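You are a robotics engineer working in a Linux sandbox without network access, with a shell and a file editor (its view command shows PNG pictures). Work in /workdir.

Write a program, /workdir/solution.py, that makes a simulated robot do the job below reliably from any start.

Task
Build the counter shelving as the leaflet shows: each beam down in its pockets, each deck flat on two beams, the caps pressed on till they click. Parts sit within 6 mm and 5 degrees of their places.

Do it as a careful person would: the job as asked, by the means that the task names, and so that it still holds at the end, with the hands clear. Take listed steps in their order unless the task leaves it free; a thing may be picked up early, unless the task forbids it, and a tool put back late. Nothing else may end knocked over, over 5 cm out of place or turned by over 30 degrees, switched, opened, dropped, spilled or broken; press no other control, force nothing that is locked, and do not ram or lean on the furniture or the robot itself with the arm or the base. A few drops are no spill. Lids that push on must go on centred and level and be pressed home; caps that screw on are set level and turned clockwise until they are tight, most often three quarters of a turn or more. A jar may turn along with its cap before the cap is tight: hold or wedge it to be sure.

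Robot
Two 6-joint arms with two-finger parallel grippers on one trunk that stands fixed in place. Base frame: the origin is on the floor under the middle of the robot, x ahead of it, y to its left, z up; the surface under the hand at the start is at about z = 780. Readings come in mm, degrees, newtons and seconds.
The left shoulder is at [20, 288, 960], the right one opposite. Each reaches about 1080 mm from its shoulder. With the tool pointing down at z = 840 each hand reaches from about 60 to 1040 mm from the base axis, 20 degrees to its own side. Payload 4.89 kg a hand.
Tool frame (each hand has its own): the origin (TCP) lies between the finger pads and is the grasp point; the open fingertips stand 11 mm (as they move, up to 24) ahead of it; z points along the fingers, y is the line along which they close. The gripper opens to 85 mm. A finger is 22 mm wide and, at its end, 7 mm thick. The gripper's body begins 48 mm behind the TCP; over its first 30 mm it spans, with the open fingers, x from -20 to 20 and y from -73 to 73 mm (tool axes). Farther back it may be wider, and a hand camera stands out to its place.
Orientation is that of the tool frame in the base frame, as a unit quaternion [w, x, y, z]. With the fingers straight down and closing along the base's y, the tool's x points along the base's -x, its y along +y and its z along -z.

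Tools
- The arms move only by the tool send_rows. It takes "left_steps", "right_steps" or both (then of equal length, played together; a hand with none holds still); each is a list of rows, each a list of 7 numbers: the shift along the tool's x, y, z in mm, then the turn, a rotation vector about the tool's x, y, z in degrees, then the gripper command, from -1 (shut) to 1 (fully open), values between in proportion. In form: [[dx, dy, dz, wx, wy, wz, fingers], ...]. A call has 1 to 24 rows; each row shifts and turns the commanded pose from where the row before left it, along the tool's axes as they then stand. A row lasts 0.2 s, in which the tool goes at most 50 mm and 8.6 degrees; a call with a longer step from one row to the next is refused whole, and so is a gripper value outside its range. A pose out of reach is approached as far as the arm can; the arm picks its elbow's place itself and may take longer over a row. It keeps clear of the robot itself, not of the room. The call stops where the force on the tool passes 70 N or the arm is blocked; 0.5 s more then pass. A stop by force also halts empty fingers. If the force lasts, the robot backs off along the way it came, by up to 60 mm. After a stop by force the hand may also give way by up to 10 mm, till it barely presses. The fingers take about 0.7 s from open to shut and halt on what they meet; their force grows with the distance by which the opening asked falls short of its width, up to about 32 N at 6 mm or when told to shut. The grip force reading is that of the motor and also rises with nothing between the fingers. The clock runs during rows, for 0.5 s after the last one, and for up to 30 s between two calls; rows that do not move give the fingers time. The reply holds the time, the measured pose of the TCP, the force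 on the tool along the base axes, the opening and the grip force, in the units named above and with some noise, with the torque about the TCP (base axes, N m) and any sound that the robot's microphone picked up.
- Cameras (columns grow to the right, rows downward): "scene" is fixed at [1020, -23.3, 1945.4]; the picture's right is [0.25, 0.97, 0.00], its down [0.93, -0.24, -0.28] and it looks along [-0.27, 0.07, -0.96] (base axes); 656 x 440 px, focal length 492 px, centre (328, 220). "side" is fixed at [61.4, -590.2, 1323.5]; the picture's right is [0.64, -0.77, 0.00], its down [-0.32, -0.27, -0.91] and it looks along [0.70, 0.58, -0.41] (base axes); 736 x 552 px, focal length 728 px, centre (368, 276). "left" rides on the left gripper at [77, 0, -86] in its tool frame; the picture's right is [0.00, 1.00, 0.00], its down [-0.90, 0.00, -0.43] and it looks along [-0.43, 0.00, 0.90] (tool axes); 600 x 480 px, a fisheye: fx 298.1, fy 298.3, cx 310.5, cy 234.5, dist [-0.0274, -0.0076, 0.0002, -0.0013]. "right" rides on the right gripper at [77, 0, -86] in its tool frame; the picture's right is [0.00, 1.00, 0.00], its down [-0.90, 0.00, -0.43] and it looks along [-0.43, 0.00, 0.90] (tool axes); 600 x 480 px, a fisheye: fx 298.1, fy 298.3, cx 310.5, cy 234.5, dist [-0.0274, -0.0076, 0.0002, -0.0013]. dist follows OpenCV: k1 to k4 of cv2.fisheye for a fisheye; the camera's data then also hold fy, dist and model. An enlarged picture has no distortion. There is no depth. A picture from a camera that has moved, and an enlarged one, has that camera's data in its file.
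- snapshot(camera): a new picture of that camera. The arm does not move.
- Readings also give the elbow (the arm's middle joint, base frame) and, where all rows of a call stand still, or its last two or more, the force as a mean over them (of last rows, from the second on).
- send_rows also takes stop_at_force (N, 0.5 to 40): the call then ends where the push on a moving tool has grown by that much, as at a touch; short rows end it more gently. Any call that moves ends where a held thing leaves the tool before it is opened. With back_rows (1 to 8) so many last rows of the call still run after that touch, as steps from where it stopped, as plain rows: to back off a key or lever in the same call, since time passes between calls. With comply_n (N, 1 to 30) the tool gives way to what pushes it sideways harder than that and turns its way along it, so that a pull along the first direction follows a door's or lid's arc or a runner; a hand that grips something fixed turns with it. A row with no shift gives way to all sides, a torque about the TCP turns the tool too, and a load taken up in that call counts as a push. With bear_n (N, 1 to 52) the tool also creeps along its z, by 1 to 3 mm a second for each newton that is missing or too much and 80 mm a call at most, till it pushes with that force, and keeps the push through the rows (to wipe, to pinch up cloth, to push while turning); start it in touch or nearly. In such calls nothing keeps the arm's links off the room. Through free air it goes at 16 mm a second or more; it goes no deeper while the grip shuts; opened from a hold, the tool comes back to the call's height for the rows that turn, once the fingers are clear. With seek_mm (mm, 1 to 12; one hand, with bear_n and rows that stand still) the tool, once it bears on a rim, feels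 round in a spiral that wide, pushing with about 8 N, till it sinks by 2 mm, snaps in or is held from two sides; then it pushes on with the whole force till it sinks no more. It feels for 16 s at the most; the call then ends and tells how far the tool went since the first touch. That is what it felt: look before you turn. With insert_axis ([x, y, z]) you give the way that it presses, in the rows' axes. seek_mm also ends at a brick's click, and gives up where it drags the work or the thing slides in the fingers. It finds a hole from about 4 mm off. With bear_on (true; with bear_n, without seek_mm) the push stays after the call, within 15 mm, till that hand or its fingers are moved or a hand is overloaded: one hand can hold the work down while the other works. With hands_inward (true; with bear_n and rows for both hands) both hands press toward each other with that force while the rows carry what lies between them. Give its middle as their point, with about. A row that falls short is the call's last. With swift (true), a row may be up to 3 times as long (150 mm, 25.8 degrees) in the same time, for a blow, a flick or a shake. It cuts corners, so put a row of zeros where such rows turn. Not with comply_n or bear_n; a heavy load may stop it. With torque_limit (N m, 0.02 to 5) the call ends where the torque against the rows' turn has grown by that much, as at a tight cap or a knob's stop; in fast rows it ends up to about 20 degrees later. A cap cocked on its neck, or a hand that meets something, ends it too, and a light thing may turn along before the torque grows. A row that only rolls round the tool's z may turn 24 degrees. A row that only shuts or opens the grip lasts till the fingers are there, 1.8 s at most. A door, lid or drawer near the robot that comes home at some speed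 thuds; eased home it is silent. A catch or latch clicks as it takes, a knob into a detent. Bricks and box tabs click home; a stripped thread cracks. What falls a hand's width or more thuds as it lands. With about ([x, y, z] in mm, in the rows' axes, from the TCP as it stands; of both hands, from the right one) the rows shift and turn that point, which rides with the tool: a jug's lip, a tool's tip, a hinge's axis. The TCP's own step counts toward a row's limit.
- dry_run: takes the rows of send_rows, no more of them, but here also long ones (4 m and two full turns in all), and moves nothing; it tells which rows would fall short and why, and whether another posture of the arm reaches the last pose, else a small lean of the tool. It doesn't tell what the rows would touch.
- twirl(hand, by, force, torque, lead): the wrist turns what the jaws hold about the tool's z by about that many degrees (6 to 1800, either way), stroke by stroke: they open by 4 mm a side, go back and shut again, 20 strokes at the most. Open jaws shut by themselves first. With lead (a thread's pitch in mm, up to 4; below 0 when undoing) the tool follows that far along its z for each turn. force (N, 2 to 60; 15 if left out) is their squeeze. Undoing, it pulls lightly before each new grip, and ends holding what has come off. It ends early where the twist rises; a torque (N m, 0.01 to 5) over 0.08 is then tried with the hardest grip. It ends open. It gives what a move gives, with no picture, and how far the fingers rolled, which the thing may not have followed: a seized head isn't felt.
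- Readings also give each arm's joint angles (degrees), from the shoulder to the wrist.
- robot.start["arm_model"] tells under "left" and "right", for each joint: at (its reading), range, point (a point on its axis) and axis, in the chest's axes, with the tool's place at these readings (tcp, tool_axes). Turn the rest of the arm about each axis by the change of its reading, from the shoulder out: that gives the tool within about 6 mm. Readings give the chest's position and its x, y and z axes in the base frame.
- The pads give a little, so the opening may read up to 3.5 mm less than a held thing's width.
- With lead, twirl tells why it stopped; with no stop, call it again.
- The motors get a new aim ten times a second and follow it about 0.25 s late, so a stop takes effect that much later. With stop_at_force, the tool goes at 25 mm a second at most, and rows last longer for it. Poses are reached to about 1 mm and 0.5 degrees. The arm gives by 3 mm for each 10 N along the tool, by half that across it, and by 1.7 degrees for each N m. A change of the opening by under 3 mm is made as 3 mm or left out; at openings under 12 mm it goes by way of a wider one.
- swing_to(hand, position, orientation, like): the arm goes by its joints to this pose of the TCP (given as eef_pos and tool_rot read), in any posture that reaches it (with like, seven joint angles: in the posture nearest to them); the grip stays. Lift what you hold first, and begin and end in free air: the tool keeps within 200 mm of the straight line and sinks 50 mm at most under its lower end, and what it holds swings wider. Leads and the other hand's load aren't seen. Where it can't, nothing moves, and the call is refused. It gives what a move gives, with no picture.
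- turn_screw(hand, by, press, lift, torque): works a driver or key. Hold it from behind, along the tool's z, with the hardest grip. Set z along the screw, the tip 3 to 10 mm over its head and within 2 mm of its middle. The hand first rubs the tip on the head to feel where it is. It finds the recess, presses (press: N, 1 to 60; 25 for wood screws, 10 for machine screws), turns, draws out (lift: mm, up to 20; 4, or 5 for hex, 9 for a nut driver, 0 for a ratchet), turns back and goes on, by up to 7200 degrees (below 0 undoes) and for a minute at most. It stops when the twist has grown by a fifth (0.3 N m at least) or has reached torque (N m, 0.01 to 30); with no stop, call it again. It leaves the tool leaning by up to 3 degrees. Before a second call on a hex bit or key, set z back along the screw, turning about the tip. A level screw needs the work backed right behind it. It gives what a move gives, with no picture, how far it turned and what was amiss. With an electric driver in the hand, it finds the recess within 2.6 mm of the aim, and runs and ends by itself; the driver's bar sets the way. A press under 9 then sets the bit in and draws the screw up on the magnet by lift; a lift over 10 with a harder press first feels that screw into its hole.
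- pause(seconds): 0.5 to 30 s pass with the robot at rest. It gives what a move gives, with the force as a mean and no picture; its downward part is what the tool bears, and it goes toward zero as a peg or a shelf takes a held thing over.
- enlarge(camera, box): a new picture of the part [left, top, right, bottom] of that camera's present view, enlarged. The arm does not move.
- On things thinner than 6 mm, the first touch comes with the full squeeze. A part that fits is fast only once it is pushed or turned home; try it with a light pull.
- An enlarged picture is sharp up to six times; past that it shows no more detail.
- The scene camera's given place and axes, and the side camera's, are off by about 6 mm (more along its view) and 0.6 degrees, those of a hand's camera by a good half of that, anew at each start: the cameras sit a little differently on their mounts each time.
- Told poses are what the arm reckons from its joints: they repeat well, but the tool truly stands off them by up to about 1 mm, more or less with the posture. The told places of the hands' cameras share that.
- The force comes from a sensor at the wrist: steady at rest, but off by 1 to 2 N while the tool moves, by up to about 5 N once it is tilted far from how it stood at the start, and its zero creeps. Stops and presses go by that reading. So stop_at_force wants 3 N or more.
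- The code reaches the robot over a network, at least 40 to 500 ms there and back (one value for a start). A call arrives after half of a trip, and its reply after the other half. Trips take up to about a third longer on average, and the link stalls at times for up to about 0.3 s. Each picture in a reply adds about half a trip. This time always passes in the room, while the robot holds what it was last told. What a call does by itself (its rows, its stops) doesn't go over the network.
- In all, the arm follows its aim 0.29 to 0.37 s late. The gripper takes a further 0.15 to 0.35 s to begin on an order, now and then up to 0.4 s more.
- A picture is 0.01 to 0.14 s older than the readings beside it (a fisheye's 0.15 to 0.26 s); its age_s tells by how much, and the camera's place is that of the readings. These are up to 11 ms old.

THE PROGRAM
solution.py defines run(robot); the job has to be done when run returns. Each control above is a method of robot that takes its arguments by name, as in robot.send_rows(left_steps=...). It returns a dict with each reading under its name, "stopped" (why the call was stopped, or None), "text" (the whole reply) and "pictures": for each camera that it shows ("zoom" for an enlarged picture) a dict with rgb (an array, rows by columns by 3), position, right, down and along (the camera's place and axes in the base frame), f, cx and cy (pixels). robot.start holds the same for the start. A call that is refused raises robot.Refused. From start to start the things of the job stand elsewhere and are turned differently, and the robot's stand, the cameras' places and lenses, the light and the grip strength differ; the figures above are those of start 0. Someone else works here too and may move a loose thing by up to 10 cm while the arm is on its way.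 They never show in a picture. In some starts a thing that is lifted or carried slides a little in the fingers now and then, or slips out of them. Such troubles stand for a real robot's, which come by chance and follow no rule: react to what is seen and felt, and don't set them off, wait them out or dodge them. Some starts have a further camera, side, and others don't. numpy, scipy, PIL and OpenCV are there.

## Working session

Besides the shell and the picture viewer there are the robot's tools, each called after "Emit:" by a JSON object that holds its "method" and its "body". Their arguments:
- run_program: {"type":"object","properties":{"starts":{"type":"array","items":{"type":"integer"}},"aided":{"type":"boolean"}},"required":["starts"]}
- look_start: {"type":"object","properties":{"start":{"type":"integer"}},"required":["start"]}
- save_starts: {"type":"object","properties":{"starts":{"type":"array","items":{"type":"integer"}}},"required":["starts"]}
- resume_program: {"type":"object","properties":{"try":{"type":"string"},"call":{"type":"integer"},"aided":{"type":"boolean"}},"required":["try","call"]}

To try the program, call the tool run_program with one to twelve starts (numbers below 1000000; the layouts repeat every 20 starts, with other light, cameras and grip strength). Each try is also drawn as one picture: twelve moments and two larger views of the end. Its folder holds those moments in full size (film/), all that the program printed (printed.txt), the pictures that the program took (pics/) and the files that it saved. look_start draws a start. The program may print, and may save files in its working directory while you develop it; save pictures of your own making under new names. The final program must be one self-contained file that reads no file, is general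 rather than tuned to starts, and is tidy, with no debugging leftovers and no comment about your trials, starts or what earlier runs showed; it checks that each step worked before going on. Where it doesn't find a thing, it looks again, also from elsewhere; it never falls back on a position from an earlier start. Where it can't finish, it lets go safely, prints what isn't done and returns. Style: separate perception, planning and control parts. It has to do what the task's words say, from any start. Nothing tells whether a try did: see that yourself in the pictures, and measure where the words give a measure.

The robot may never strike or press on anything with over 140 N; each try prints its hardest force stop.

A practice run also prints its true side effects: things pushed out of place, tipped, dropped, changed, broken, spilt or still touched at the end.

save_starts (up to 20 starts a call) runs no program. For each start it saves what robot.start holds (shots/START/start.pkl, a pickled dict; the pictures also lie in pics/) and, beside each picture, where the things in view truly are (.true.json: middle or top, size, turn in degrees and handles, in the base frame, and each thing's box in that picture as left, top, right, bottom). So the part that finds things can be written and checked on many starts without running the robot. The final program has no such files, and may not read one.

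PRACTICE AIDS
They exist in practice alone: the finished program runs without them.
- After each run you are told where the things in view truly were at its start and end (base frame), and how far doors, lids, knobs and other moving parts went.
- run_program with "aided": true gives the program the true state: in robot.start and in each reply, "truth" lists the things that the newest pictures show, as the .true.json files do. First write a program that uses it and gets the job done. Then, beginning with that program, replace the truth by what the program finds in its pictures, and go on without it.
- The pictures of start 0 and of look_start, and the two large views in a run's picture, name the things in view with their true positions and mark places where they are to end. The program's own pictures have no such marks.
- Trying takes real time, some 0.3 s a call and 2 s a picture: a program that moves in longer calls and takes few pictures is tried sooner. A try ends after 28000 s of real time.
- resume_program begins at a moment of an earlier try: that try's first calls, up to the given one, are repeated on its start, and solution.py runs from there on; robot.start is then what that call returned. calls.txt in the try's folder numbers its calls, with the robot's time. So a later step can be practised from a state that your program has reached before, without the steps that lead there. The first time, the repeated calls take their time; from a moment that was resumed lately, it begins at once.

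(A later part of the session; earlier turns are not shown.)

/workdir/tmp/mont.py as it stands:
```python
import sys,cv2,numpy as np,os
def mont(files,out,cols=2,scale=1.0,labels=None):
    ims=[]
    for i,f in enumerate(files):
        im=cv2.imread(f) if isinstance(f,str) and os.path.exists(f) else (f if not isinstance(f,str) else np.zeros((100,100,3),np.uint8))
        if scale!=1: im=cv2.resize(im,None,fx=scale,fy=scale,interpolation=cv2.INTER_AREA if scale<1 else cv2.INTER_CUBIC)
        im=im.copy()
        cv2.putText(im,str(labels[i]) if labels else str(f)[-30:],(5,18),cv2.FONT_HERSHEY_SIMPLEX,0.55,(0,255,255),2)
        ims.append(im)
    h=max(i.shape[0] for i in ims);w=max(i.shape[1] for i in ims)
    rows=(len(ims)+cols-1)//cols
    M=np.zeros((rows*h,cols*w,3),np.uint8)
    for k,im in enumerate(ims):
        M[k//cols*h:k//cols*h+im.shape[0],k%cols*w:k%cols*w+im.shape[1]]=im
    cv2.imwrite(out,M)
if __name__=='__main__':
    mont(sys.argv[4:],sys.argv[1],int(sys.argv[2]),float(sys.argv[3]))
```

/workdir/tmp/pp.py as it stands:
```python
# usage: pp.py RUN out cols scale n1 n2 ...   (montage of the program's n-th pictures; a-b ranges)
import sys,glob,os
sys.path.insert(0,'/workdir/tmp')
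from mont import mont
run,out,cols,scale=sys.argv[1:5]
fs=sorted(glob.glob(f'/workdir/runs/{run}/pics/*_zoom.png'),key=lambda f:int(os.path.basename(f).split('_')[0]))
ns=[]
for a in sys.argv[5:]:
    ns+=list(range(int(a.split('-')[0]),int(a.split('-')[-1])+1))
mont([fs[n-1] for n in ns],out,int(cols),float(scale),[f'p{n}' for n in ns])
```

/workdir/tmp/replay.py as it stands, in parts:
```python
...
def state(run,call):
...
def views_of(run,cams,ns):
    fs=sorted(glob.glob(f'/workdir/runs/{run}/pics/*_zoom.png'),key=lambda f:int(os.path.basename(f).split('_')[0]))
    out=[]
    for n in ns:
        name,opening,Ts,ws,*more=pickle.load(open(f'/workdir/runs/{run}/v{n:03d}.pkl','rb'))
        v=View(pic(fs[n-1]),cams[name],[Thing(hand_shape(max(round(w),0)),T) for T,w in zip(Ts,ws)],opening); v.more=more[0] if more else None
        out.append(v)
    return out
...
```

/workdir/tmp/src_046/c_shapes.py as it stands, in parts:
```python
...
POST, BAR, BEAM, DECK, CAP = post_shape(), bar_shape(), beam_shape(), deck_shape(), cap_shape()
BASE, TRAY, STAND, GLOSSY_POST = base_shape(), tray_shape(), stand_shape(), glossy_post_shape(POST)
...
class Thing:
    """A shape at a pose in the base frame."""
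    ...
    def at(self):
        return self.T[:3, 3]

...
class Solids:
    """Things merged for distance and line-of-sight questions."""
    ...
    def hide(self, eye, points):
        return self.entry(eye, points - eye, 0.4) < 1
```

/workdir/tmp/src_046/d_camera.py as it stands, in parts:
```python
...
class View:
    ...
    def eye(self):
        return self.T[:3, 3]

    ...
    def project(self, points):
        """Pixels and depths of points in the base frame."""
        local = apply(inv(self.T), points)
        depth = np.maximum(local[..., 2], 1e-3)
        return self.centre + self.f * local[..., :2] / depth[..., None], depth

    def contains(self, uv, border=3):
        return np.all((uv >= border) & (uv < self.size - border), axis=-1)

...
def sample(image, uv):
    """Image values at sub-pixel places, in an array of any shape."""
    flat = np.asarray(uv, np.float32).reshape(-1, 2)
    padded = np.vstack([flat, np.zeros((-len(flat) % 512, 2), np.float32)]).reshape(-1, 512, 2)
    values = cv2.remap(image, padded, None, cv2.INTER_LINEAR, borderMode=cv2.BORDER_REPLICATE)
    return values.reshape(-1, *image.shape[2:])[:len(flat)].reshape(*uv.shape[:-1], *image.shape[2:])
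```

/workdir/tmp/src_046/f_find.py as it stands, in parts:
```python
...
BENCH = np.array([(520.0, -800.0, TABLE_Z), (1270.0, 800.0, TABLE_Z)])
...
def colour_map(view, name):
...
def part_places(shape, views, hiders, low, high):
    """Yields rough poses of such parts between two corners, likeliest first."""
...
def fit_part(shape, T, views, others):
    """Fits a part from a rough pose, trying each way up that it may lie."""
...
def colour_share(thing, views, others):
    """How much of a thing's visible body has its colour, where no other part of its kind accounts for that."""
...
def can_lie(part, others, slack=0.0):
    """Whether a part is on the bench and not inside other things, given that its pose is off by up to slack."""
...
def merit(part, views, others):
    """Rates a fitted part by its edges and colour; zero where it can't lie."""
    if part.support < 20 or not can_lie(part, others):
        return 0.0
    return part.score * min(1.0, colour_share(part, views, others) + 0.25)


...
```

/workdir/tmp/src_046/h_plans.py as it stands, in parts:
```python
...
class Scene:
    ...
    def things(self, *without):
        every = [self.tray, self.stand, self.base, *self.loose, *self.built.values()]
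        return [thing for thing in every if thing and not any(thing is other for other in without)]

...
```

View /workdir/runs/046_start192/film.png

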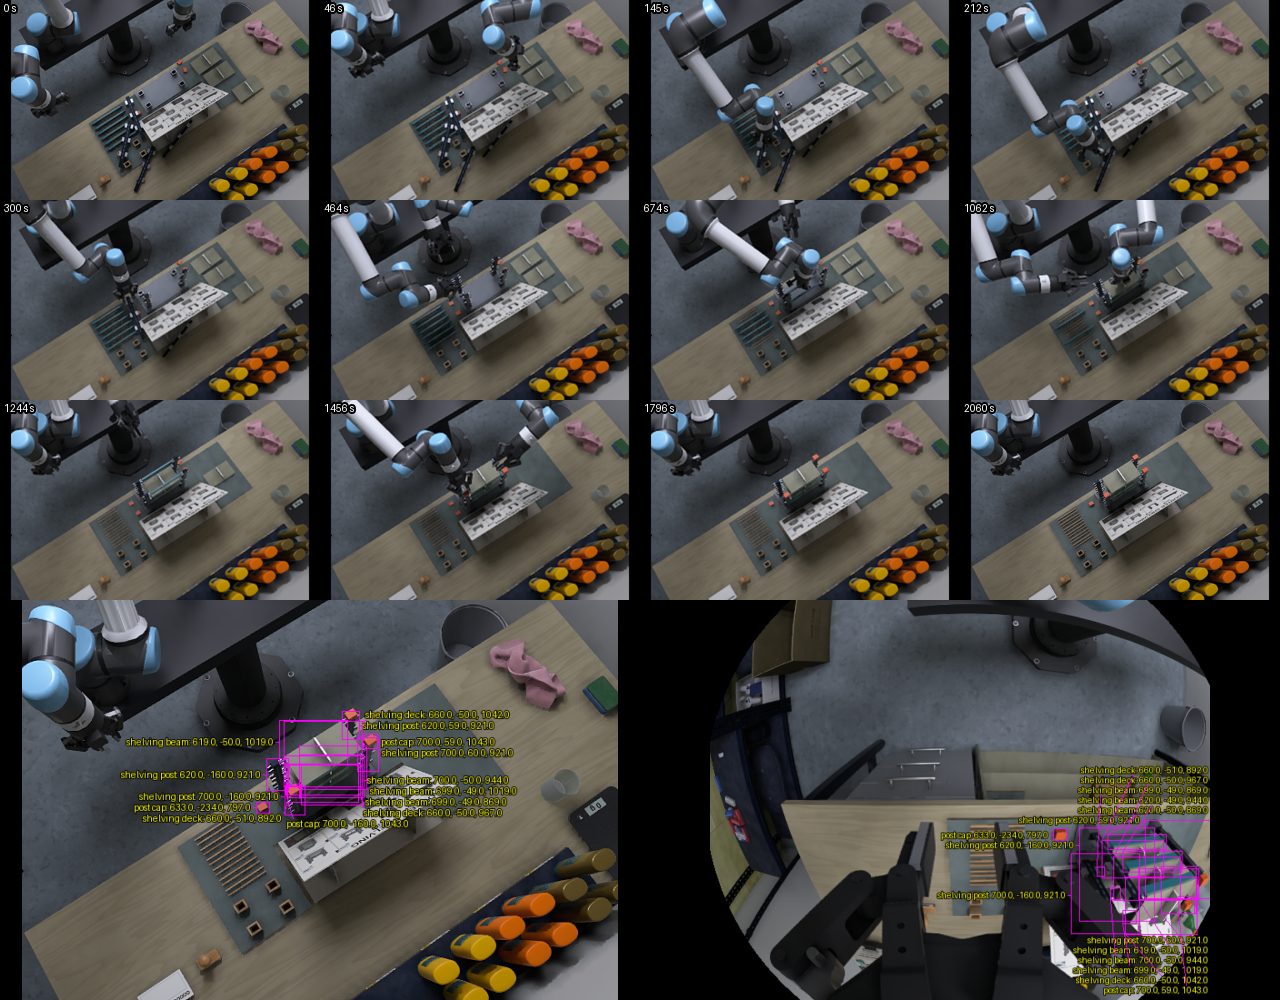

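```bash
cd /workdir/tmp; export OMP_NUM_THREADS=1; cat > u1.py <<'E'
from replay import *
run='046_start192'
sc,cams=state(run,724)
vs=views_of(run,cams,range(284,299))
for n,c in cams.items(): print(n,c.table_tone)
P=np.array([633,-234,797.])
for v in vs:
    uv,d=v.project(P[None])
    if v.contains(uv).all():
        cm=colour_map(v,'cap')
        print(v.eye.round(),uv.round(),sample(cm,uv).round(2),sample(v.layers['tones'],uv).round(2), Solids([*sc.things(),*v.blockers]).hide(v.eye,P[None]))
known=sc.things()
hiders=[t for t in known if t.shape is STAND]
for T in itertools.islice(part_places(CAP,vs,hiders,BENCH[0],np.minimum(BENCH[1]+63*Z,(1250,1e4,1e4))),20):
    ok=can_lie(Thing(CAP,T),known,6.0)
    s=''
    if ok:
        p=fit_part(CAP,T,vs,known); s=(p.at.round(),p.score,p.support,colour_share(p,vs,known),merit(p,vs,known))
    print(T[:3,3],ok,s)
E
python3 u1.py; cd ..; python3 tmp/pp.py 046_start192 /tmp/a.png 5 0.45 284-298
```

```text
right [ 4.62  0.05 -0.14]
left [ 4.61  0.06 -0.13]
[ 609.  112. 1183.] [[212. 325.]] [0.] [[ 0.17 -0.06  0.04]] [ True]
[ 654.  -34. 1175.] [[ 92. 200.]] [0.] [[ 0.14 -0.06  0.06]] [ True]
[ 683. -344. 1174.] [[386. 181.]] [1.] [[ 0.26  0.55 -0.05]] [False]
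[ 758. -590. 1144.] [[429. 316.]] [1.] [[ 0.02  0.59 -0.16]] [False]
[ 867. -470. 1153.] [[581. 180.]] [1.] [[ 0.21  0.47 -0.  ]] [False]
[ 840.  625. 1150.] [[112. 439.]] [0.] [[-0.87 -0.06  0.2 ]] [ True]
[ 924. -792.  836.] True (array([ 927., -778.,  848.]), 0.18121559721670882, 12.14144501351949, 0.5188883543014526, 0.0)
[1240.  108.  836.] False 
```

View /tmp/a.png

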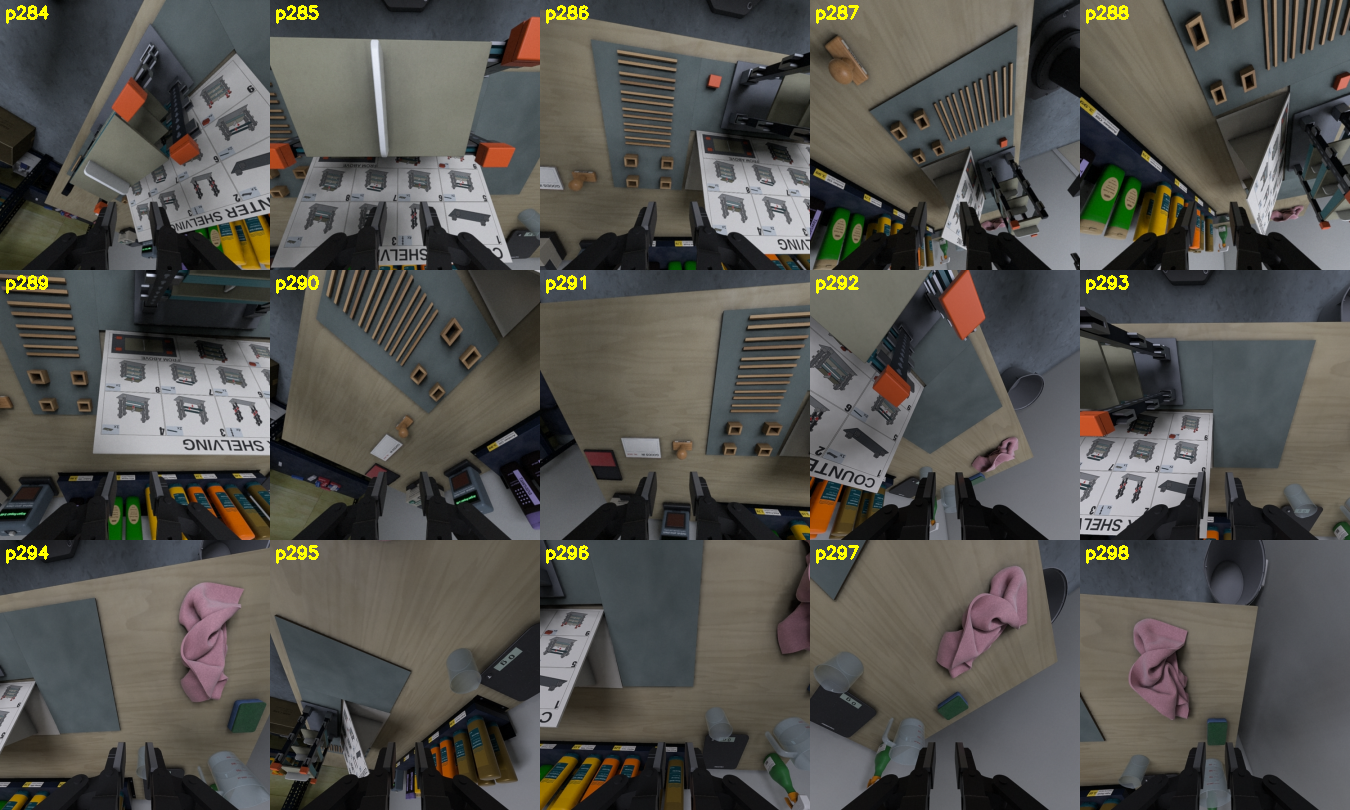

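```bash
cd /workdir; awk '{c=substr($1,2)+0} c>=690 && c<=735' runs/046_start196/log.txt | grep -v "  post " | cut -c1-220 | head -60; echo; awk '{c=substr($1,2)+0} c>=630 && c<=680' runs/046_start199/log.txt | grep -v "  post " | cut -c1-220 | head -50
```

```text
c690 p237 t1796 touch True [0.24 -0.62 1.29] [0.20 0.20 0.80]
c691 p237 t1798   drag 0 [0.74 -0.42 0.79] [-0.70 -1.60 9.30]
c692 p237 t1800   drag 1 [-14.8 -1.12 -2.01] [-0.10 0.10 -0.70]
c693 p237 t1803   drag 2 [-29.9 -0.62 -5.01] [0.40 0.10 0.10]
c694 p237 t1805   drag 3 [-44.3 -1.02 -7.91] [0.30 -0.20 -0.40]
c700 p239 t1820 inspect beam [611.6 -279.9 788.6] [-0.06 -0.07 -0.05 0.67] [[4.03 176.6] [8.66 177.2] [28.7 130.5] [21.9 24.0]]
c700 p239 t1820 CHECKPOINT built 11 real 2872 cpu 405 MB 651
c700 p239 t1820 MOVE Drag beam [633.0 -280.3 783.8 -71.6 -72.2 67.6] right 90.2 [600.0 -257.3 783.8 -66.5 -79.6 74.5] True [622.0 -240.0 812.6]
c704 p240 t1837 glance 0.65 33.8 [-0.42 0.02 0.02] 0.04
c707 p240 t1844 touch True [0.01 0.42 -0.75] [0.80 -0.50 1.00]
c708 p240 t1846   drag 0 [-0.19 0.32 -0.95] [-0.10 -2.20 10.2]
c709 p240 t1848   drag 1 [-11.6 7.42 -0.85] [3.00 -1.20 6.80]
c710 p240 t1850    reply [heard: thud, thud] [heard]
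c710 p240 t1850   drag 2 [-25.7 15.1 -4.35] [0.90 -0.60 0.00]
c717 p242 t1862 inspect beam [600.0 -257.3 783.8] [0.00 -0.01 -0.03 -0.03] [[1.50 177.7] [1.69 3.60] [5.46 36.0] [38.5 27.0]]
c717 p242 t1862   wider -0.03 [634.1 -274.2 778.4]
c723 p245 t1876 found beam []
c723 p245 t1876 found cap []
c723 p245 t1876 CHECKPOINT built 11 real 2953 cpu 420 MB 651
c723 p245 t1876 stirred [598.9 -226.5]
c729 p248 t1892 found beam []
c729 p248 t1892 found cap []
c729 p248 t1892 one has gone

c633 p224 t1574 shelving 0.72 189.8 [0.06 -0.12 0.02 -0.02 -0.04 0.02]
c633 p224 t1574 shelving 0.72 611.1 [1.25 1.18 0.92 -0.00 0.03 0.05]
c633 p224 t1574 SEATED rear beam of level 3 0.76 135.2 [-0.27 0.09 0.41 0.01 0.10 -0.04]
c633 p224 t1574 CHECKPOINT built 11 real 2754 cpu 568 MB 651
c638 p226 t1600 inspect beam [582.1 -280.4 783.1] [0.73 0.72 0.71] [[1.48 6.78] [1.47 6.80] [1.47 6.78]]
c638 p226 t1600 MOVE Drag beam [581.9 -280.2 784.6 68.7 67.3 69.8] right 90.2 [536.9 -280.2 784.6 68.7 67.3 69.8] True [575.5 -270.0 813.2]
c643 p227 t1626 glance 0.82 46.8 [-0.51 0.21 -0.31] 0.43
c646 p227 t1632 touch True [0.22 -0.19 -1.13] [-0.20 -0.20 1.00]
c647 p227 t1634   drag 0 [0.22 -0.09 -1.33] [-2.50 -1.70 11.8]
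c648 p227 t1636   drag 1 [-14.2 0.21 -1.13] [0.20 -0.60 7.40]
c649 p227 t1638    reply [heard: thud] [heard]
c649 p227 t1638   drag 2 [-29.9 0.11 -4.23] [0.00 -0.60 -1.00]
c656 p229 t1651 inspect beam [536.9 -280.2 784.6] [-0.10 -0.12 -0.13 -0.03] [[1.18 2.44] [3.21 1.34] [14.4 85.7] [48.1 156.9]]
c656 p229 t1651   wider -0.03 [584.7 -278.9 779.4]
c662 p232 t1664 found beam []
c662 p232 t1664 CHECKPOINT built 11 real 2871 cpu 597 MB 651
c662 p232 t1664 stirred [549.0 -270.0]
c668 p235 t1677 found beam []
```

```bash
cd /workdir; cat src/n_handle.py src/k_arm.py
```

```text
# ---------------------------------------------------------------- control: handling parts

ENTRY = {POST: SOCKET_DEPTH, BEAM: POCKET_HEIGHT, DECK: DECK_CLEAT, CAP: CAP_HEIGHT - CAP_ROOF}
DRAG_PRESS, GIVE = 8.0, 0.5


class Handler:
    """Takes parts, draws them nearer, lays them down and builds them in."""

    def __init__(self, rig, lookout):
        self.rig, self.lookout = rig, lookout

    @property
    def scene(self):
        return self.lookout.scene

    def travel(self, arm, T, opening=None):
        solids = self.scene.solids()
        arm.other.park(solids)
        if opening is not None:
            arm.back_off(solids)
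            arm.set_opening(opening)
        q = arm.kinematics.posture(T)
        if q is None or not arm.go(q, solids):
            raise Trouble(f"the {arm.side} arm has no way there")

    @contextlib.contextmanager
    def attempt(self, arm, T):
        """Notes a failure at the tool pose T, and then backs the hand out the way it came."""
        try:
            yield
        except Trouble:
            self.scene.failures.append(T)
            arm.retrace()
            raise

    def take(self, pick):
        arm, part, planned = pick.arm, pick.part, pick.T
        with self.attempt(arm, planned):
            self.travel(arm, shifted(planned, pick.back), pick.opening)
            self.lookout.glance(part, arm)
        T = pick.T
        with self.attempt(arm, T):
            arm.reach(shifted(T, 28 * unit(pick.back)), 14.0)
            stopped = arm.reach(T, 5.0, stop_at_force=6)
            log("approach", stopped, inv(T) @ arm.T, arm.force)
            if stopped and gap(arm.T, T)[0] > 3:
                raise Trouble(f"the fingers met something on the way to a {part.shape.kind}")
            self.lift(pick, [shifted(P, T[:3, 3] - planned[:3, 3]) for P in pick.lifts])
        if pick.pull is None:
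            self.lookout.find_load(arm)
        else:
            self.pull_free(arm, pick.pull)

    def pull_free(self, arm, way):
        """Pulls the held part out of a wedge and lets go. If it sits tight, the other hand holds the tray down."""
        start, helper = arm.T, arm.other
        try:
            if not self.pull(arm, start, way, 12, 20):
                hold = tray_hold(self.scene, helper, start[:3, 3], way)
                if hold is None:
                    raise Trouble("no hand can hold the tray")
                with self.attempt(helper, hold):
                    self.travel(helper, shifted(hold, 25 * Z), 0)
                    self.touch(helper, hold)
                    self.press(helper, 48)
                    self.rig.shaken = True
                    self.pull(arm, start, way, 46, 600)
                helper.straight(shifted(helper.T, 30 * Z), 10.0, 1)
        finally:
            if arm.load:
                self.scene.loose.append(arm.held())
                self.scene.failures.append(start)
                self.release(arm)

    def pull(self, arm, start, way, most, patience):
        """Pulls steadily with up to so much force, for so many seconds at most. Tells whether the part came free."""
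        along, unloaded, until = unit(way), arm.force, self.rig.time + patience
        left, drag = np.linalg.norm(way), 0.0
        while self.rig.time < until and (left > 0 or drag > 8 and left > -30):
            step = np.clip(GIVE * (most - drag), 0, 2.5)
            if arm.straight(shifted(arm.aim, step * along), 2.5, 2 if step > 1.5 else 16):
                break
            left, drag = (way - (arm.T - start)[:3, 3]) @ along, (unloaded - arm.force) @ along
            log("  pull", left, drag, arm.force, arm.other.force, arm.other.T[:3, 3])
        arm.straight(arm.T, 5.0, 2)
        return left <= 0 and drag <= 8

    def lift(self, pick, poses):
        """Shuts the fingers on a part and draws it out; puts it back if it doesn't come."""
        arm, part, grasp, mark = pick.arm, pick.part, pick.grasp, len(pick.arm.trail)
        try:
            arm.set_opening(0)
            log("shut", arm.width, grasp.width, arm.force, arm.reading("gripper_force"))
            if not -4.0 < arm.width - grasp.width < 5.0:
                raise Trouble(f"the fingers didn't shut on a {part.shape.kind}")
            self.scene.loose.remove(part)
            arm.load, arm.grip = Thing(part.shape, grasp.held), arm.width
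            for P in poses:
                arm.creep(P, 12.0)
            log("lifted", arm.width, arm.force)
            if not -4.0 < arm.width - grasp.width < 1.5:
                raise Trouble(f"a {part.shape.kind} lies askew in the fingers")
        except Lost:
            raise
        except Trouble:
            arm.retrace(mark)
            if arm.load:
                self.scene.loose.append(part)
            arm.load = None
            arm.set_opening(pick.opening)
            raise

    def release(self, arm):
        arm.load = None
        arm.set_opening(arm.width + 14)
        arm.straight(arm.aim @ pose(-30 * Z), 5.0, 1, stop_at_force=8)
        arm.trail = []

    def put_down(self, arm, placing):
        above, down = (P @ inv(arm.load.T) for P in placing.poses)
        with self.attempt(arm, down):
            self.travel(arm, above)
            self.lookout.find_load(arm)
            down = placing.poses[-1] @ inv(arm.load.T)
            arm.creep(shifted(down, 35 * Z))
            arm.reach(shifted(down, -10 * Z), 4.0, stop_at_force=5)
            log("put down", arm.T[2, 3] - down[2, 3])
            if arm.T[2, 3] - down[2, 3] > 15:
                raise Trouble(f"something lies where a {arm.load.shape.kind} was to go")
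        self.scene.loose.append(arm.held())
        self.release(arm)

    def drag(self, drag):
        """Moves a part along with the shut fingertips or a held beam. Returns the pose that it should then have."""
        arm, part, planned = drag.arm, drag.part, drag.part.T
        with self.attempt(arm, drag.tools[0]):
            self.travel(arm, shifted(drag.tools[0], 12 * Z), 0)
            self.lookout.glance(part, arm)
        tools = [shifted(T, (part.at - planned[:3, 3]) * (1, 1, 0)) for T in drag.tools]
        with self.attempt(arm, drag.tools[0]):
            arm.creep(shifted(tools[0], 10 * Z))
            done = self.draw(arm, tools) if drag.pressed else self.push(arm, tools)
        arm.straight(shifted(arm.T, 12 * Z - 6 * (not drag.pressed) * unit(tools[-1][:3, 3] - tools[0][:3, 3])), 5.0, 1, stop_at_force=8)
        self.scene.failures.append(drag.tools[0])
        self.scene.drag_goals[part] = drag.goals
        return blend(planned, drag.end, done)

    def draw(self, arm, tools):
        """Presses on a part from above and keeps that press along the tool poses. Returns the share of the way that it held."""
        arm.rest()
        unloaded = arm.force
        stopped = arm.reach(shifted(tools[0], -12 * Z), 2.0, 1, stop_at_force=3)
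        log("touch", bool(stopped), arm.T[:3, 3] - tools[0][:3, 3], arm.force - unloaded)
        if not stopped:
            raise Trouble("the fingertips didn't meet the part that they were to draw")
        arm.straight(shifted(arm.aim, -DRAG_PRESS * GIVE * Z), 2.0, 2)
        level = arm.T[2, 3]
        for done, (A, B) in enumerate(zip(tools, tools[1:])):
            push = arm.force - unloaded
            log("  drag", done, arm.T[:3, 3] - tools[0][:3, 3], push)
            rise = np.clip(0.7 * GIVE * (push[2] - DRAG_PRESS), -3, 3)
            if np.linalg.norm(push[:2]) > 12 or arm.T[2, 3] < level - 7 \
                    or arm.straight(shifted(arm.aim, B[:3, 3] - A[:3, 3] + rise * Z), 5.0, 2, stop_at_force=14):
                return max(done - 1, 0) / (len(tools) - 1)
        return 1.0

    def push(self, arm, tools):
        """Sets the fingertips down beside a part and pushes it along. Returns the share of the way that it went."""
        if arm.reach(tools[0], 2.0, 1, stop_at_force=4):
            if arm.T[2, 3] > tools[0][2, 3] + 3:
                raise Trouble("the fingertips met something beside the part that they were to push")
            arm.straight(shifted(arm.T, 2 * Z), 2.0, 1)
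        way = (tools[-1][:3, 3] - tools[0][:3, 3]) * (1, 1, 0)
        arm.straight(shifted(arm.aim, way), 5.0, 2, stop_at_force=8)
        log("push", arm.T[:3, 3] - tools[0][:3, 3], way, arm.force)
        return float(np.clip((arm.T[:3, 3] - tools[0][:3, 3]) @ way / (way @ way), 0, 1))

    def look_at_work(self, arm, watched, close):
        """Pictures of the shelving and the held part, by the working hand and by the one that watches."""
        whole, spots = [thing.corners() for thing in self.scene.shelving()], []
        if arm.load:
            held = arm.held()
            whole.append(padded(held.spheres()[::4, :3], 15))
            spots = [padded(spot, 22) for spot in apply(held.T, SIGHTS[held.shape]) if close and arm.sees(spot)]
        return (self.lookout.pictures_of(arm, np.vstack(whole), *spots[:1]),
                self.lookout.pictures_of(arm.other, np.vstack(whole)) if watched else [])

    def locate(self, arm, slot, watched, close):
        """Finds the shelving and the held part anew."""
        views, side_views = self.look_at_work(arm, watched, close)
        self.lookout.find_shelving(views, side_views)
        if not self.lookout.find_load(arm, views + side_views):
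            raise Trouble(f"the {slot} isn't where the fingers took it")

    def align(self, arm, slot, offsets, grip, watched, close):
        """Brings the held part to the first of the poses, given from its seat, that were planned for this grip."""
        for _ in range(3):
            self.locate(arm, slot, watched, close)
            poses = [self.scene.seat(slot) @ offset for offset in offsets]
            slid = np.greater(gap(inv(grip), inv(arm.load.T)), (2.5, 1.5)).any()
            if slid and not Planner(self.scene, arm.held(), [arm]).placing(arm, held_grasp(arm), poses, 0.0, slot, 2.5):
                raise Trouble(f"the {slot} has slid too far in the fingers")
            distance, angle = gap(arm.held().T, poses[0])
            log("align", poses[0][:3, 3] - arm.held().at, angle, slid)
            arm.creep(poses[0] @ inv(arm.load.T), 5.0, 4.0)
            if distance < 2.5 and angle < 1.5:
                return

    def free_posts(self, arm):
        """Eases a beam lengthwise both ways, so that a post which it has caught and pushed along can spring back."""
        middle, along = arm.aim, arm.held().T[:3, 0]
        for shift in (3.5, -3.5, 0.0):
            arm.straight(shifted(middle, shift * along), 3.5, 2, stop_at_force=4)

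    def descend(self, arm, slot, offset, watched):
        """Lowers the held part onto its seat, with more force only once it has entered. Tells whether it got there."""
        def height():
            return arm.held().at[2] - (self.scene.seat(slot) @ offset)[2, 3]

        margin = 4 if slot.shape is CAP else 2.5
        for force in (6, 12, 20):
            stopped = arm.reach(shifted(self.scene.seat(slot) @ offset, -7 * Z) @ inv(arm.load.T), 3.0, 1, stop_at_force=force)
            log("descend", force, bool(stopped), arm.held().at - (self.scene.seat(slot) @ offset)[:3, 3], arm.force, arm.reading("wrist_torque"))
            if abs(height()) > margin and force < 20:
                self.locate(arm, slot, watched, False)
                log("  then", height())
            if not stopped or height() < margin or height() > ENTRY[slot.shape] - 4:
                break
        if not stopped:
            arm.straight(arm.T, 5.0, 1)
        return -4 < height() < margin

    def press(self, arm, most):
        """Presses straight down, harder step by step, till a click is heard. Tells whether there was one."""
        start, heard = arm.aim, len(self.rig.sounds)
        for depth in np.arange(2.5, 40, 2.5):
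            stopped = arm.straight(shifted(start, -depth * Z), 2.5, 2)
            log("  press", depth, arm.T[2, 3] - start[2, 3], arm.force, self.rig.sounds[heard:])
            if stopped or self.clicked(heard) or arm.force[2] > most or arm.T[2, 3] < start[2, 3] - 12:
                break
        return self.clicked(heard)

    def clicked(self, since):
        return any("snap" in sound or "click" in sound for sound in self.rig.sounds[since:])

    def insert(self, arm, placing):
        slot, heard, grip = placing.slot, len(self.rig.sounds), arm.load.T
        offsets = [inv(self.scene.seat(slot)) @ P for P in placing.poses]
        tools = [P @ inv(arm.load.T) for P in placing.poses]
        with self.attempt(arm, tools[-1]):
            self.travel(arm, tools[0])
            points = np.vstack([apply(placing.poses[k], WATCHED[slot.shape]) for k in (0, -2, -1)])
            watched = self.lookout.watch(arm, [tools[-1] @ pose(-45 * Z), *tools], points)
            log("watched", watched, (arm.other.T @ CAMERA_MOUNT)[:3, 3] - placing.poses[-1][:3, 3])
            self.align(arm, slot, offsets, grip, watched, False)
            for k in range(1, len(offsets) - 1):
                arm.creep(self.scene.seat(slot) @ offsets[k] @ inv(arm.load.T), 5.0)
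                if slot.shape is BEAM and k == len(offsets) - 2:
                    self.free_posts(arm)
                self.align(arm, slot, offsets[k:], grip, watched, True)
            for retries in (2, 1, 0):
                mark = len(arm.trail)
                if self.descend(arm, slot, offsets[-1], watched):
                    break
                if not retries:
                    raise Trouble(f"the {slot} doesn't go in")
                arm.retrace(mark)
                self.align(arm, slot, offsets[-2:], grip, watched, True)
        if slot.shape is CAP and not self.clicked(heard):
            self.press(arm, 36)
            arm.straight(arm.T, 5.0, 2)
        self.release(arm)
        views, side_views = self.look_at_work(arm, watched, False)
        self.lookout.find_shelving(views, side_views, [Thing(slot.shape, self.scene.seat(slot) @ offsets[-1])])
        seat = self.scene.seat(slot) @ offsets[-1]
        if not self.lookout.seated(slot, seat, views + side_views):
            raise Trouble(f"the {slot} isn't in its place")
        self.scene.built[slot] = Thing(slot.shape, seat)
        if slot.shape is CAP and not self.clicked(heard):
            self.scene.unclicked.append(slot)

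    def press_home(self, slot):
        """Presses a cap that sits on its post with the shut fingertips. Tells whether it clicked."""
        top = apply(self.scene.built[slot].T, CAP_HEIGHT / 2 * Z)
        plan = fingertip_press(self.scene, self.lookout.free_arms, top)
        if not plan:
            raise Trouble(f"no hand can press on the {slot}")
        arm, T = plan
        with self.attempt(arm, T):
            self.travel(arm, shifted(T, 25 * Z), 0)
            self.lookout.find_shelving(self.look_at_work(arm, False, False)[0])
            self.touch(arm, shifted(T, apply(self.scene.built[slot].T, CAP_HEIGHT / 2 * Z) - top))
            clicked = self.press(arm, 56)
        arm.straight(shifted(arm.T, 30 * Z), 10.0, 1)
        return clicked

    def touch(self, arm, T):
        """Lowers the hand till its fingertips meet what should lie under them at this pose."""
        arm.creep(shifted(T, 12 * Z))
        if not arm.reach(shifted(T, -8 * Z), 3.0, 1, stop_at_force=5):
            raise Trouble("the fingertips didn't meet what they were to press")


# ---------------------------------------------------------------- control: arms and cameras

class Trouble(Exception):
    """A step didn't go as planned."""


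class Lost(Trouble):
    """A part has left the fingers of a hand."""

    def __init__(self, arm):
        super().__init__(f"a part has slipped out of the {arm.side} hand")
        self.place = arm.T[:3, 3]


class Arm:
    """Turns tool poses into rows, and keeps track of the commanded pose and of what the hand holds."""

    def __init__(self, rig, side):
        self.rig, self.side = rig, side
        self.kinematics = Kinematics(side, rig.robot.start)
        self.aim, self.opening, self.load = self.T, min(self.width, MAX_OPENING), None
        self.grip, self.trail = 0.0, []
        self.shoulder = self.kinematics.base * self.kinematics.flip
        resting = pose((400, 450 if side == "left" else -450, TABLE_Z + 370), np.diag([-1.0, 1.0, -1.0]))
        self.resting = next(q for q in self.kinematics.inverse(resting) if q[4] > 0)

    def reading(self, name):
        return np.array(self.rig.reply[f"{self.side}_{name}"], float)

    @property
    def T(self):
        w, x, y, z = self.reading("tool_rot")
        return pose(self.reading("eef_pos"), Rotation.from_quat([x, y, z, w]).as_matrix())

    @property
    def q(self):
        return self.reading("joint angles")[[0, 1, 3, 4, 5, 6]]

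    @property
    def force(self):
        return self.reading("ft_force")

    @property
    def width(self):
        return float(self.reading("grip_width"))

    @property
    def other(self):
        return self.rig.arms["left" if self.side == "right" else "right"]

    def held(self):
        return Thing(self.load.shape, self.T @ self.load.T)

    def hand(self, T=None):
        return Thing(hand_shape(max(round(self.width), 0)), self.T if T is None else T)

    def sees(self, point):
        """Whether the hand itself leaves its camera a clear line to a point."""
        return not Solids([self.hand()]).hide((self.T @ CAMERA_MOUNT)[:3, 3], point[None])[0]

    def spheres(self, q):
        T, joints = self.kinematics.chain(q)
        limbs, wrist = link_spheres(joints)
        load = [moved(T, self.load.spheres()[::3])] if self.load else []
        return np.vstack([limbs + LIMB_BERTH, wrist, moved(T, hand_spheres(round(MAX_OPENING))[::4]), *load])

    def parked(self):
        return self.spheres(self.resting)

    @property
    def parked_other(self):
        """The other arm once it has made way. It stays over the bench while it holds something."""
        return self.other.spheres(self.other.q) if self.other.load else self.other.parked

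    def space(self, solids):
        return Space(self.kinematics, solids, self.other.spheres(self.other.q), self.width, self.load)

    def back_off(self, solids):
        """Feels its way out of a tight place."""
        door = self.space(solids).exit(self.T)
        if gap(door, self.T)[0] > 1:
            self.reach(door, 5.0, stop_at_force=8)

    def go(self, q, solids):
        """Goes round the solids to a posture, the last stretch by feel if it is tight. Tells whether there was a way."""
        self.back_off(solids)
        space, goal = self.space(solids), self.kinematics.forward(q)
        door = space.exit(goal)
        points = space.path(self.q, q if door is goal else space.posture(door))
        if points:
            self.follow(points)
            if door is not goal:
                self.creep(goal)
        return bool(points)

    def park(self, solids):
        if not self.load and sweep(self.q, self.resting) > 30 and not self.go(self.resting, solids):
            raise Trouble(f"the {self.side} arm has no way back")

    def send(self, poses, **options):
        """Goes through the poses, a row each. Returns why it was stopped, or None."""
        fingers = 2 * self.opening / MAX_OPENING - 1
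        for first in range(0, len(poses), 24):
            chunk = [self.aim, *poses[first:first + 24]]
            steps = [inv(a) @ b for a, b in zip(chunk, chunk[1:])]
            rows = [[*np.round(s[:3, 3], 3).tolist(), *np.round(turn_of(s[:3, :3]), 4).tolist(), fingers] for s in steps]
            stopped = self.rig.call("send_rows", **{self.side + "_steps": rows}, **options)["stopped"]
            self.aim = self.T if stopped else chunk[-1]
            if "thud" in str(self.rig.reply.get("heard")):
                self.rig.stirred.append(chunk[len(chunk) // 2][:3, 3])
            if self.load and self.width < 0.5 * self.grip:
                self.load = None
                raise Lost(self)
            if stopped:
                return stopped
        distance, angle = gap(self.T, self.aim)
        if distance > 3 + 0.7 * np.linalg.norm(self.force) or angle > 2 + 3 * np.linalg.norm(self.reading("wrist_torque")) \
                or not self.kinematics.inverse(self.aim):
            # Where the arm falls short of a pose, later rows count from where it got.
            self.aim = self.T
        return None

    def follow(self, points, speed=45.0, settle=2):
        """Moves through postures, easing in and out. speed is in mm per row."""
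        fine = [self.kinematics.forward(a + (b - a) * t) for a, b in zip(points, points[1:])
                for t in np.linspace(0, 1, 2 + int(sweep(a, b) / 3))[1:]]
        steps = [gap(a, b) for a, b in zip([self.aim] + fine, fine)]
        rows = np.cumsum([max(d / speed, a / min(7.0, speed / 3)) for d, a in steps])
        marks = np.r_[0.5, np.linspace(0.5, rows[-1] - 0.4, 1 + math.ceil(max(rows[-1] - 0.9, 0)))[1:]]
        poses = [fine[min(i, len(fine) - 1)] for i in np.searchsorted(rows, marks)] + [fine[-1]] * (1 + settle)
        self.trail = []
        stopped = self.send(poses)
        if stopped:
            self.rest()
            raise Trouble(f"the {self.side} arm was stopped: {stopped}")
        if gap(self.T, self.aim)[0] > 3:
            self.aim = self.T

    def straight(self, T, speed=20.0, settle=0, **options):
        """Moves the tool along a line. Returns why it was stopped, or None."""
        distance, angle = gap(self.aim, T)
        self.trail.append(self.aim)
        count = max(1, math.ceil(max(distance / speed, angle / min(7.0, speed / 2))))
        return self.send([blend(self.aim, T, (i + 1) / count) for i in range(count)] + [T] * settle, **options)

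    def reach(self, T, speed=20.0, settle=2, **options):
        """As straight, but makes up for the offset between the commanded and the measured pose."""
        return self.straight(pose(T[:3, 3] + self.aim[:3, 3] - self.T[:3, 3], T[:3, :3] @ self.T[:3, :3].T @ self.aim[:3, :3]),
                             speed, settle, **options)

    def creep(self, T, force=6.0, speed=5.0):
        """Reaches a pose by feel, where nothing should be in the way."""
        if self.reach(T, speed, stop_at_force=force):
            self.rest()
            raise Trouble(f"the {self.side} hand met something")

    def retrace(self, mark=0):
        """Goes back along its straight moves, to where it stood when it had made so many of them."""
        for T in self.trail[mark:][::-1]:
            if gap(self.aim, T)[0] > 3:
                self.straight(T, 5.0, stop_at_force=12)
        del self.trail[mark:]

    def rest(self, rows=3):
        self.send([self.aim] * rows)

    def set_opening(self, opening):
        self.opening = float(np.clip(opening, 0, MAX_OPENING))
        self.send([self.aim])


class Rig:
    """The robot's arms and cameras and its latest readings.

    It notes the places where parts may have been stirred unseen, and whether the fixtures may have been shaken."""

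    def __init__(self, robot):
        self.robot, self.reply, self.sounds, self.stirred, self.shaken = robot, robot.start, [], [], False
        self.arms = {side: Arm(self, side) for side in ("right", "left")}
        self.cameras = {name: Camera(p) for name, p in robot.start["pictures"].items()}

    def call(self, control, **arguments):
        try:
            self.reply = getattr(self.robot, control)(**arguments)
        except self.robot.Refused as refusal:
            raise Trouble(f"{control} was refused: {refusal}") from refusal
        if self.reply.get("heard"):
            self.sounds.append(str(self.reply["heard"]))
        return self.reply

    @property
    def time(self):
        return self.reply["time_s"]

    def loads(self):
        return [arm.held() for arm in self.arms.values() if arm.load]

    def picture(self, name, crop):
        zoom = self.robot.enlarge(camera=name, box=crop)["pictures"]["zoom"]
        return View(zoom, self.cameras[name], [arm.hand() for arm in self.arms.values()] + self.loads(), self.arms[name].width)

    def picture_of(self, arm, points):
        """An enlarged picture of those points that a hand's camera has in view, or None."""
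        camera = self.cameras[arm.side]
        crop = camera.crop(apply(inv(arm.T @ CAMERA_MOUNT @ camera.correction), points))
        return crop and self.picture(arm.side, crop)
```

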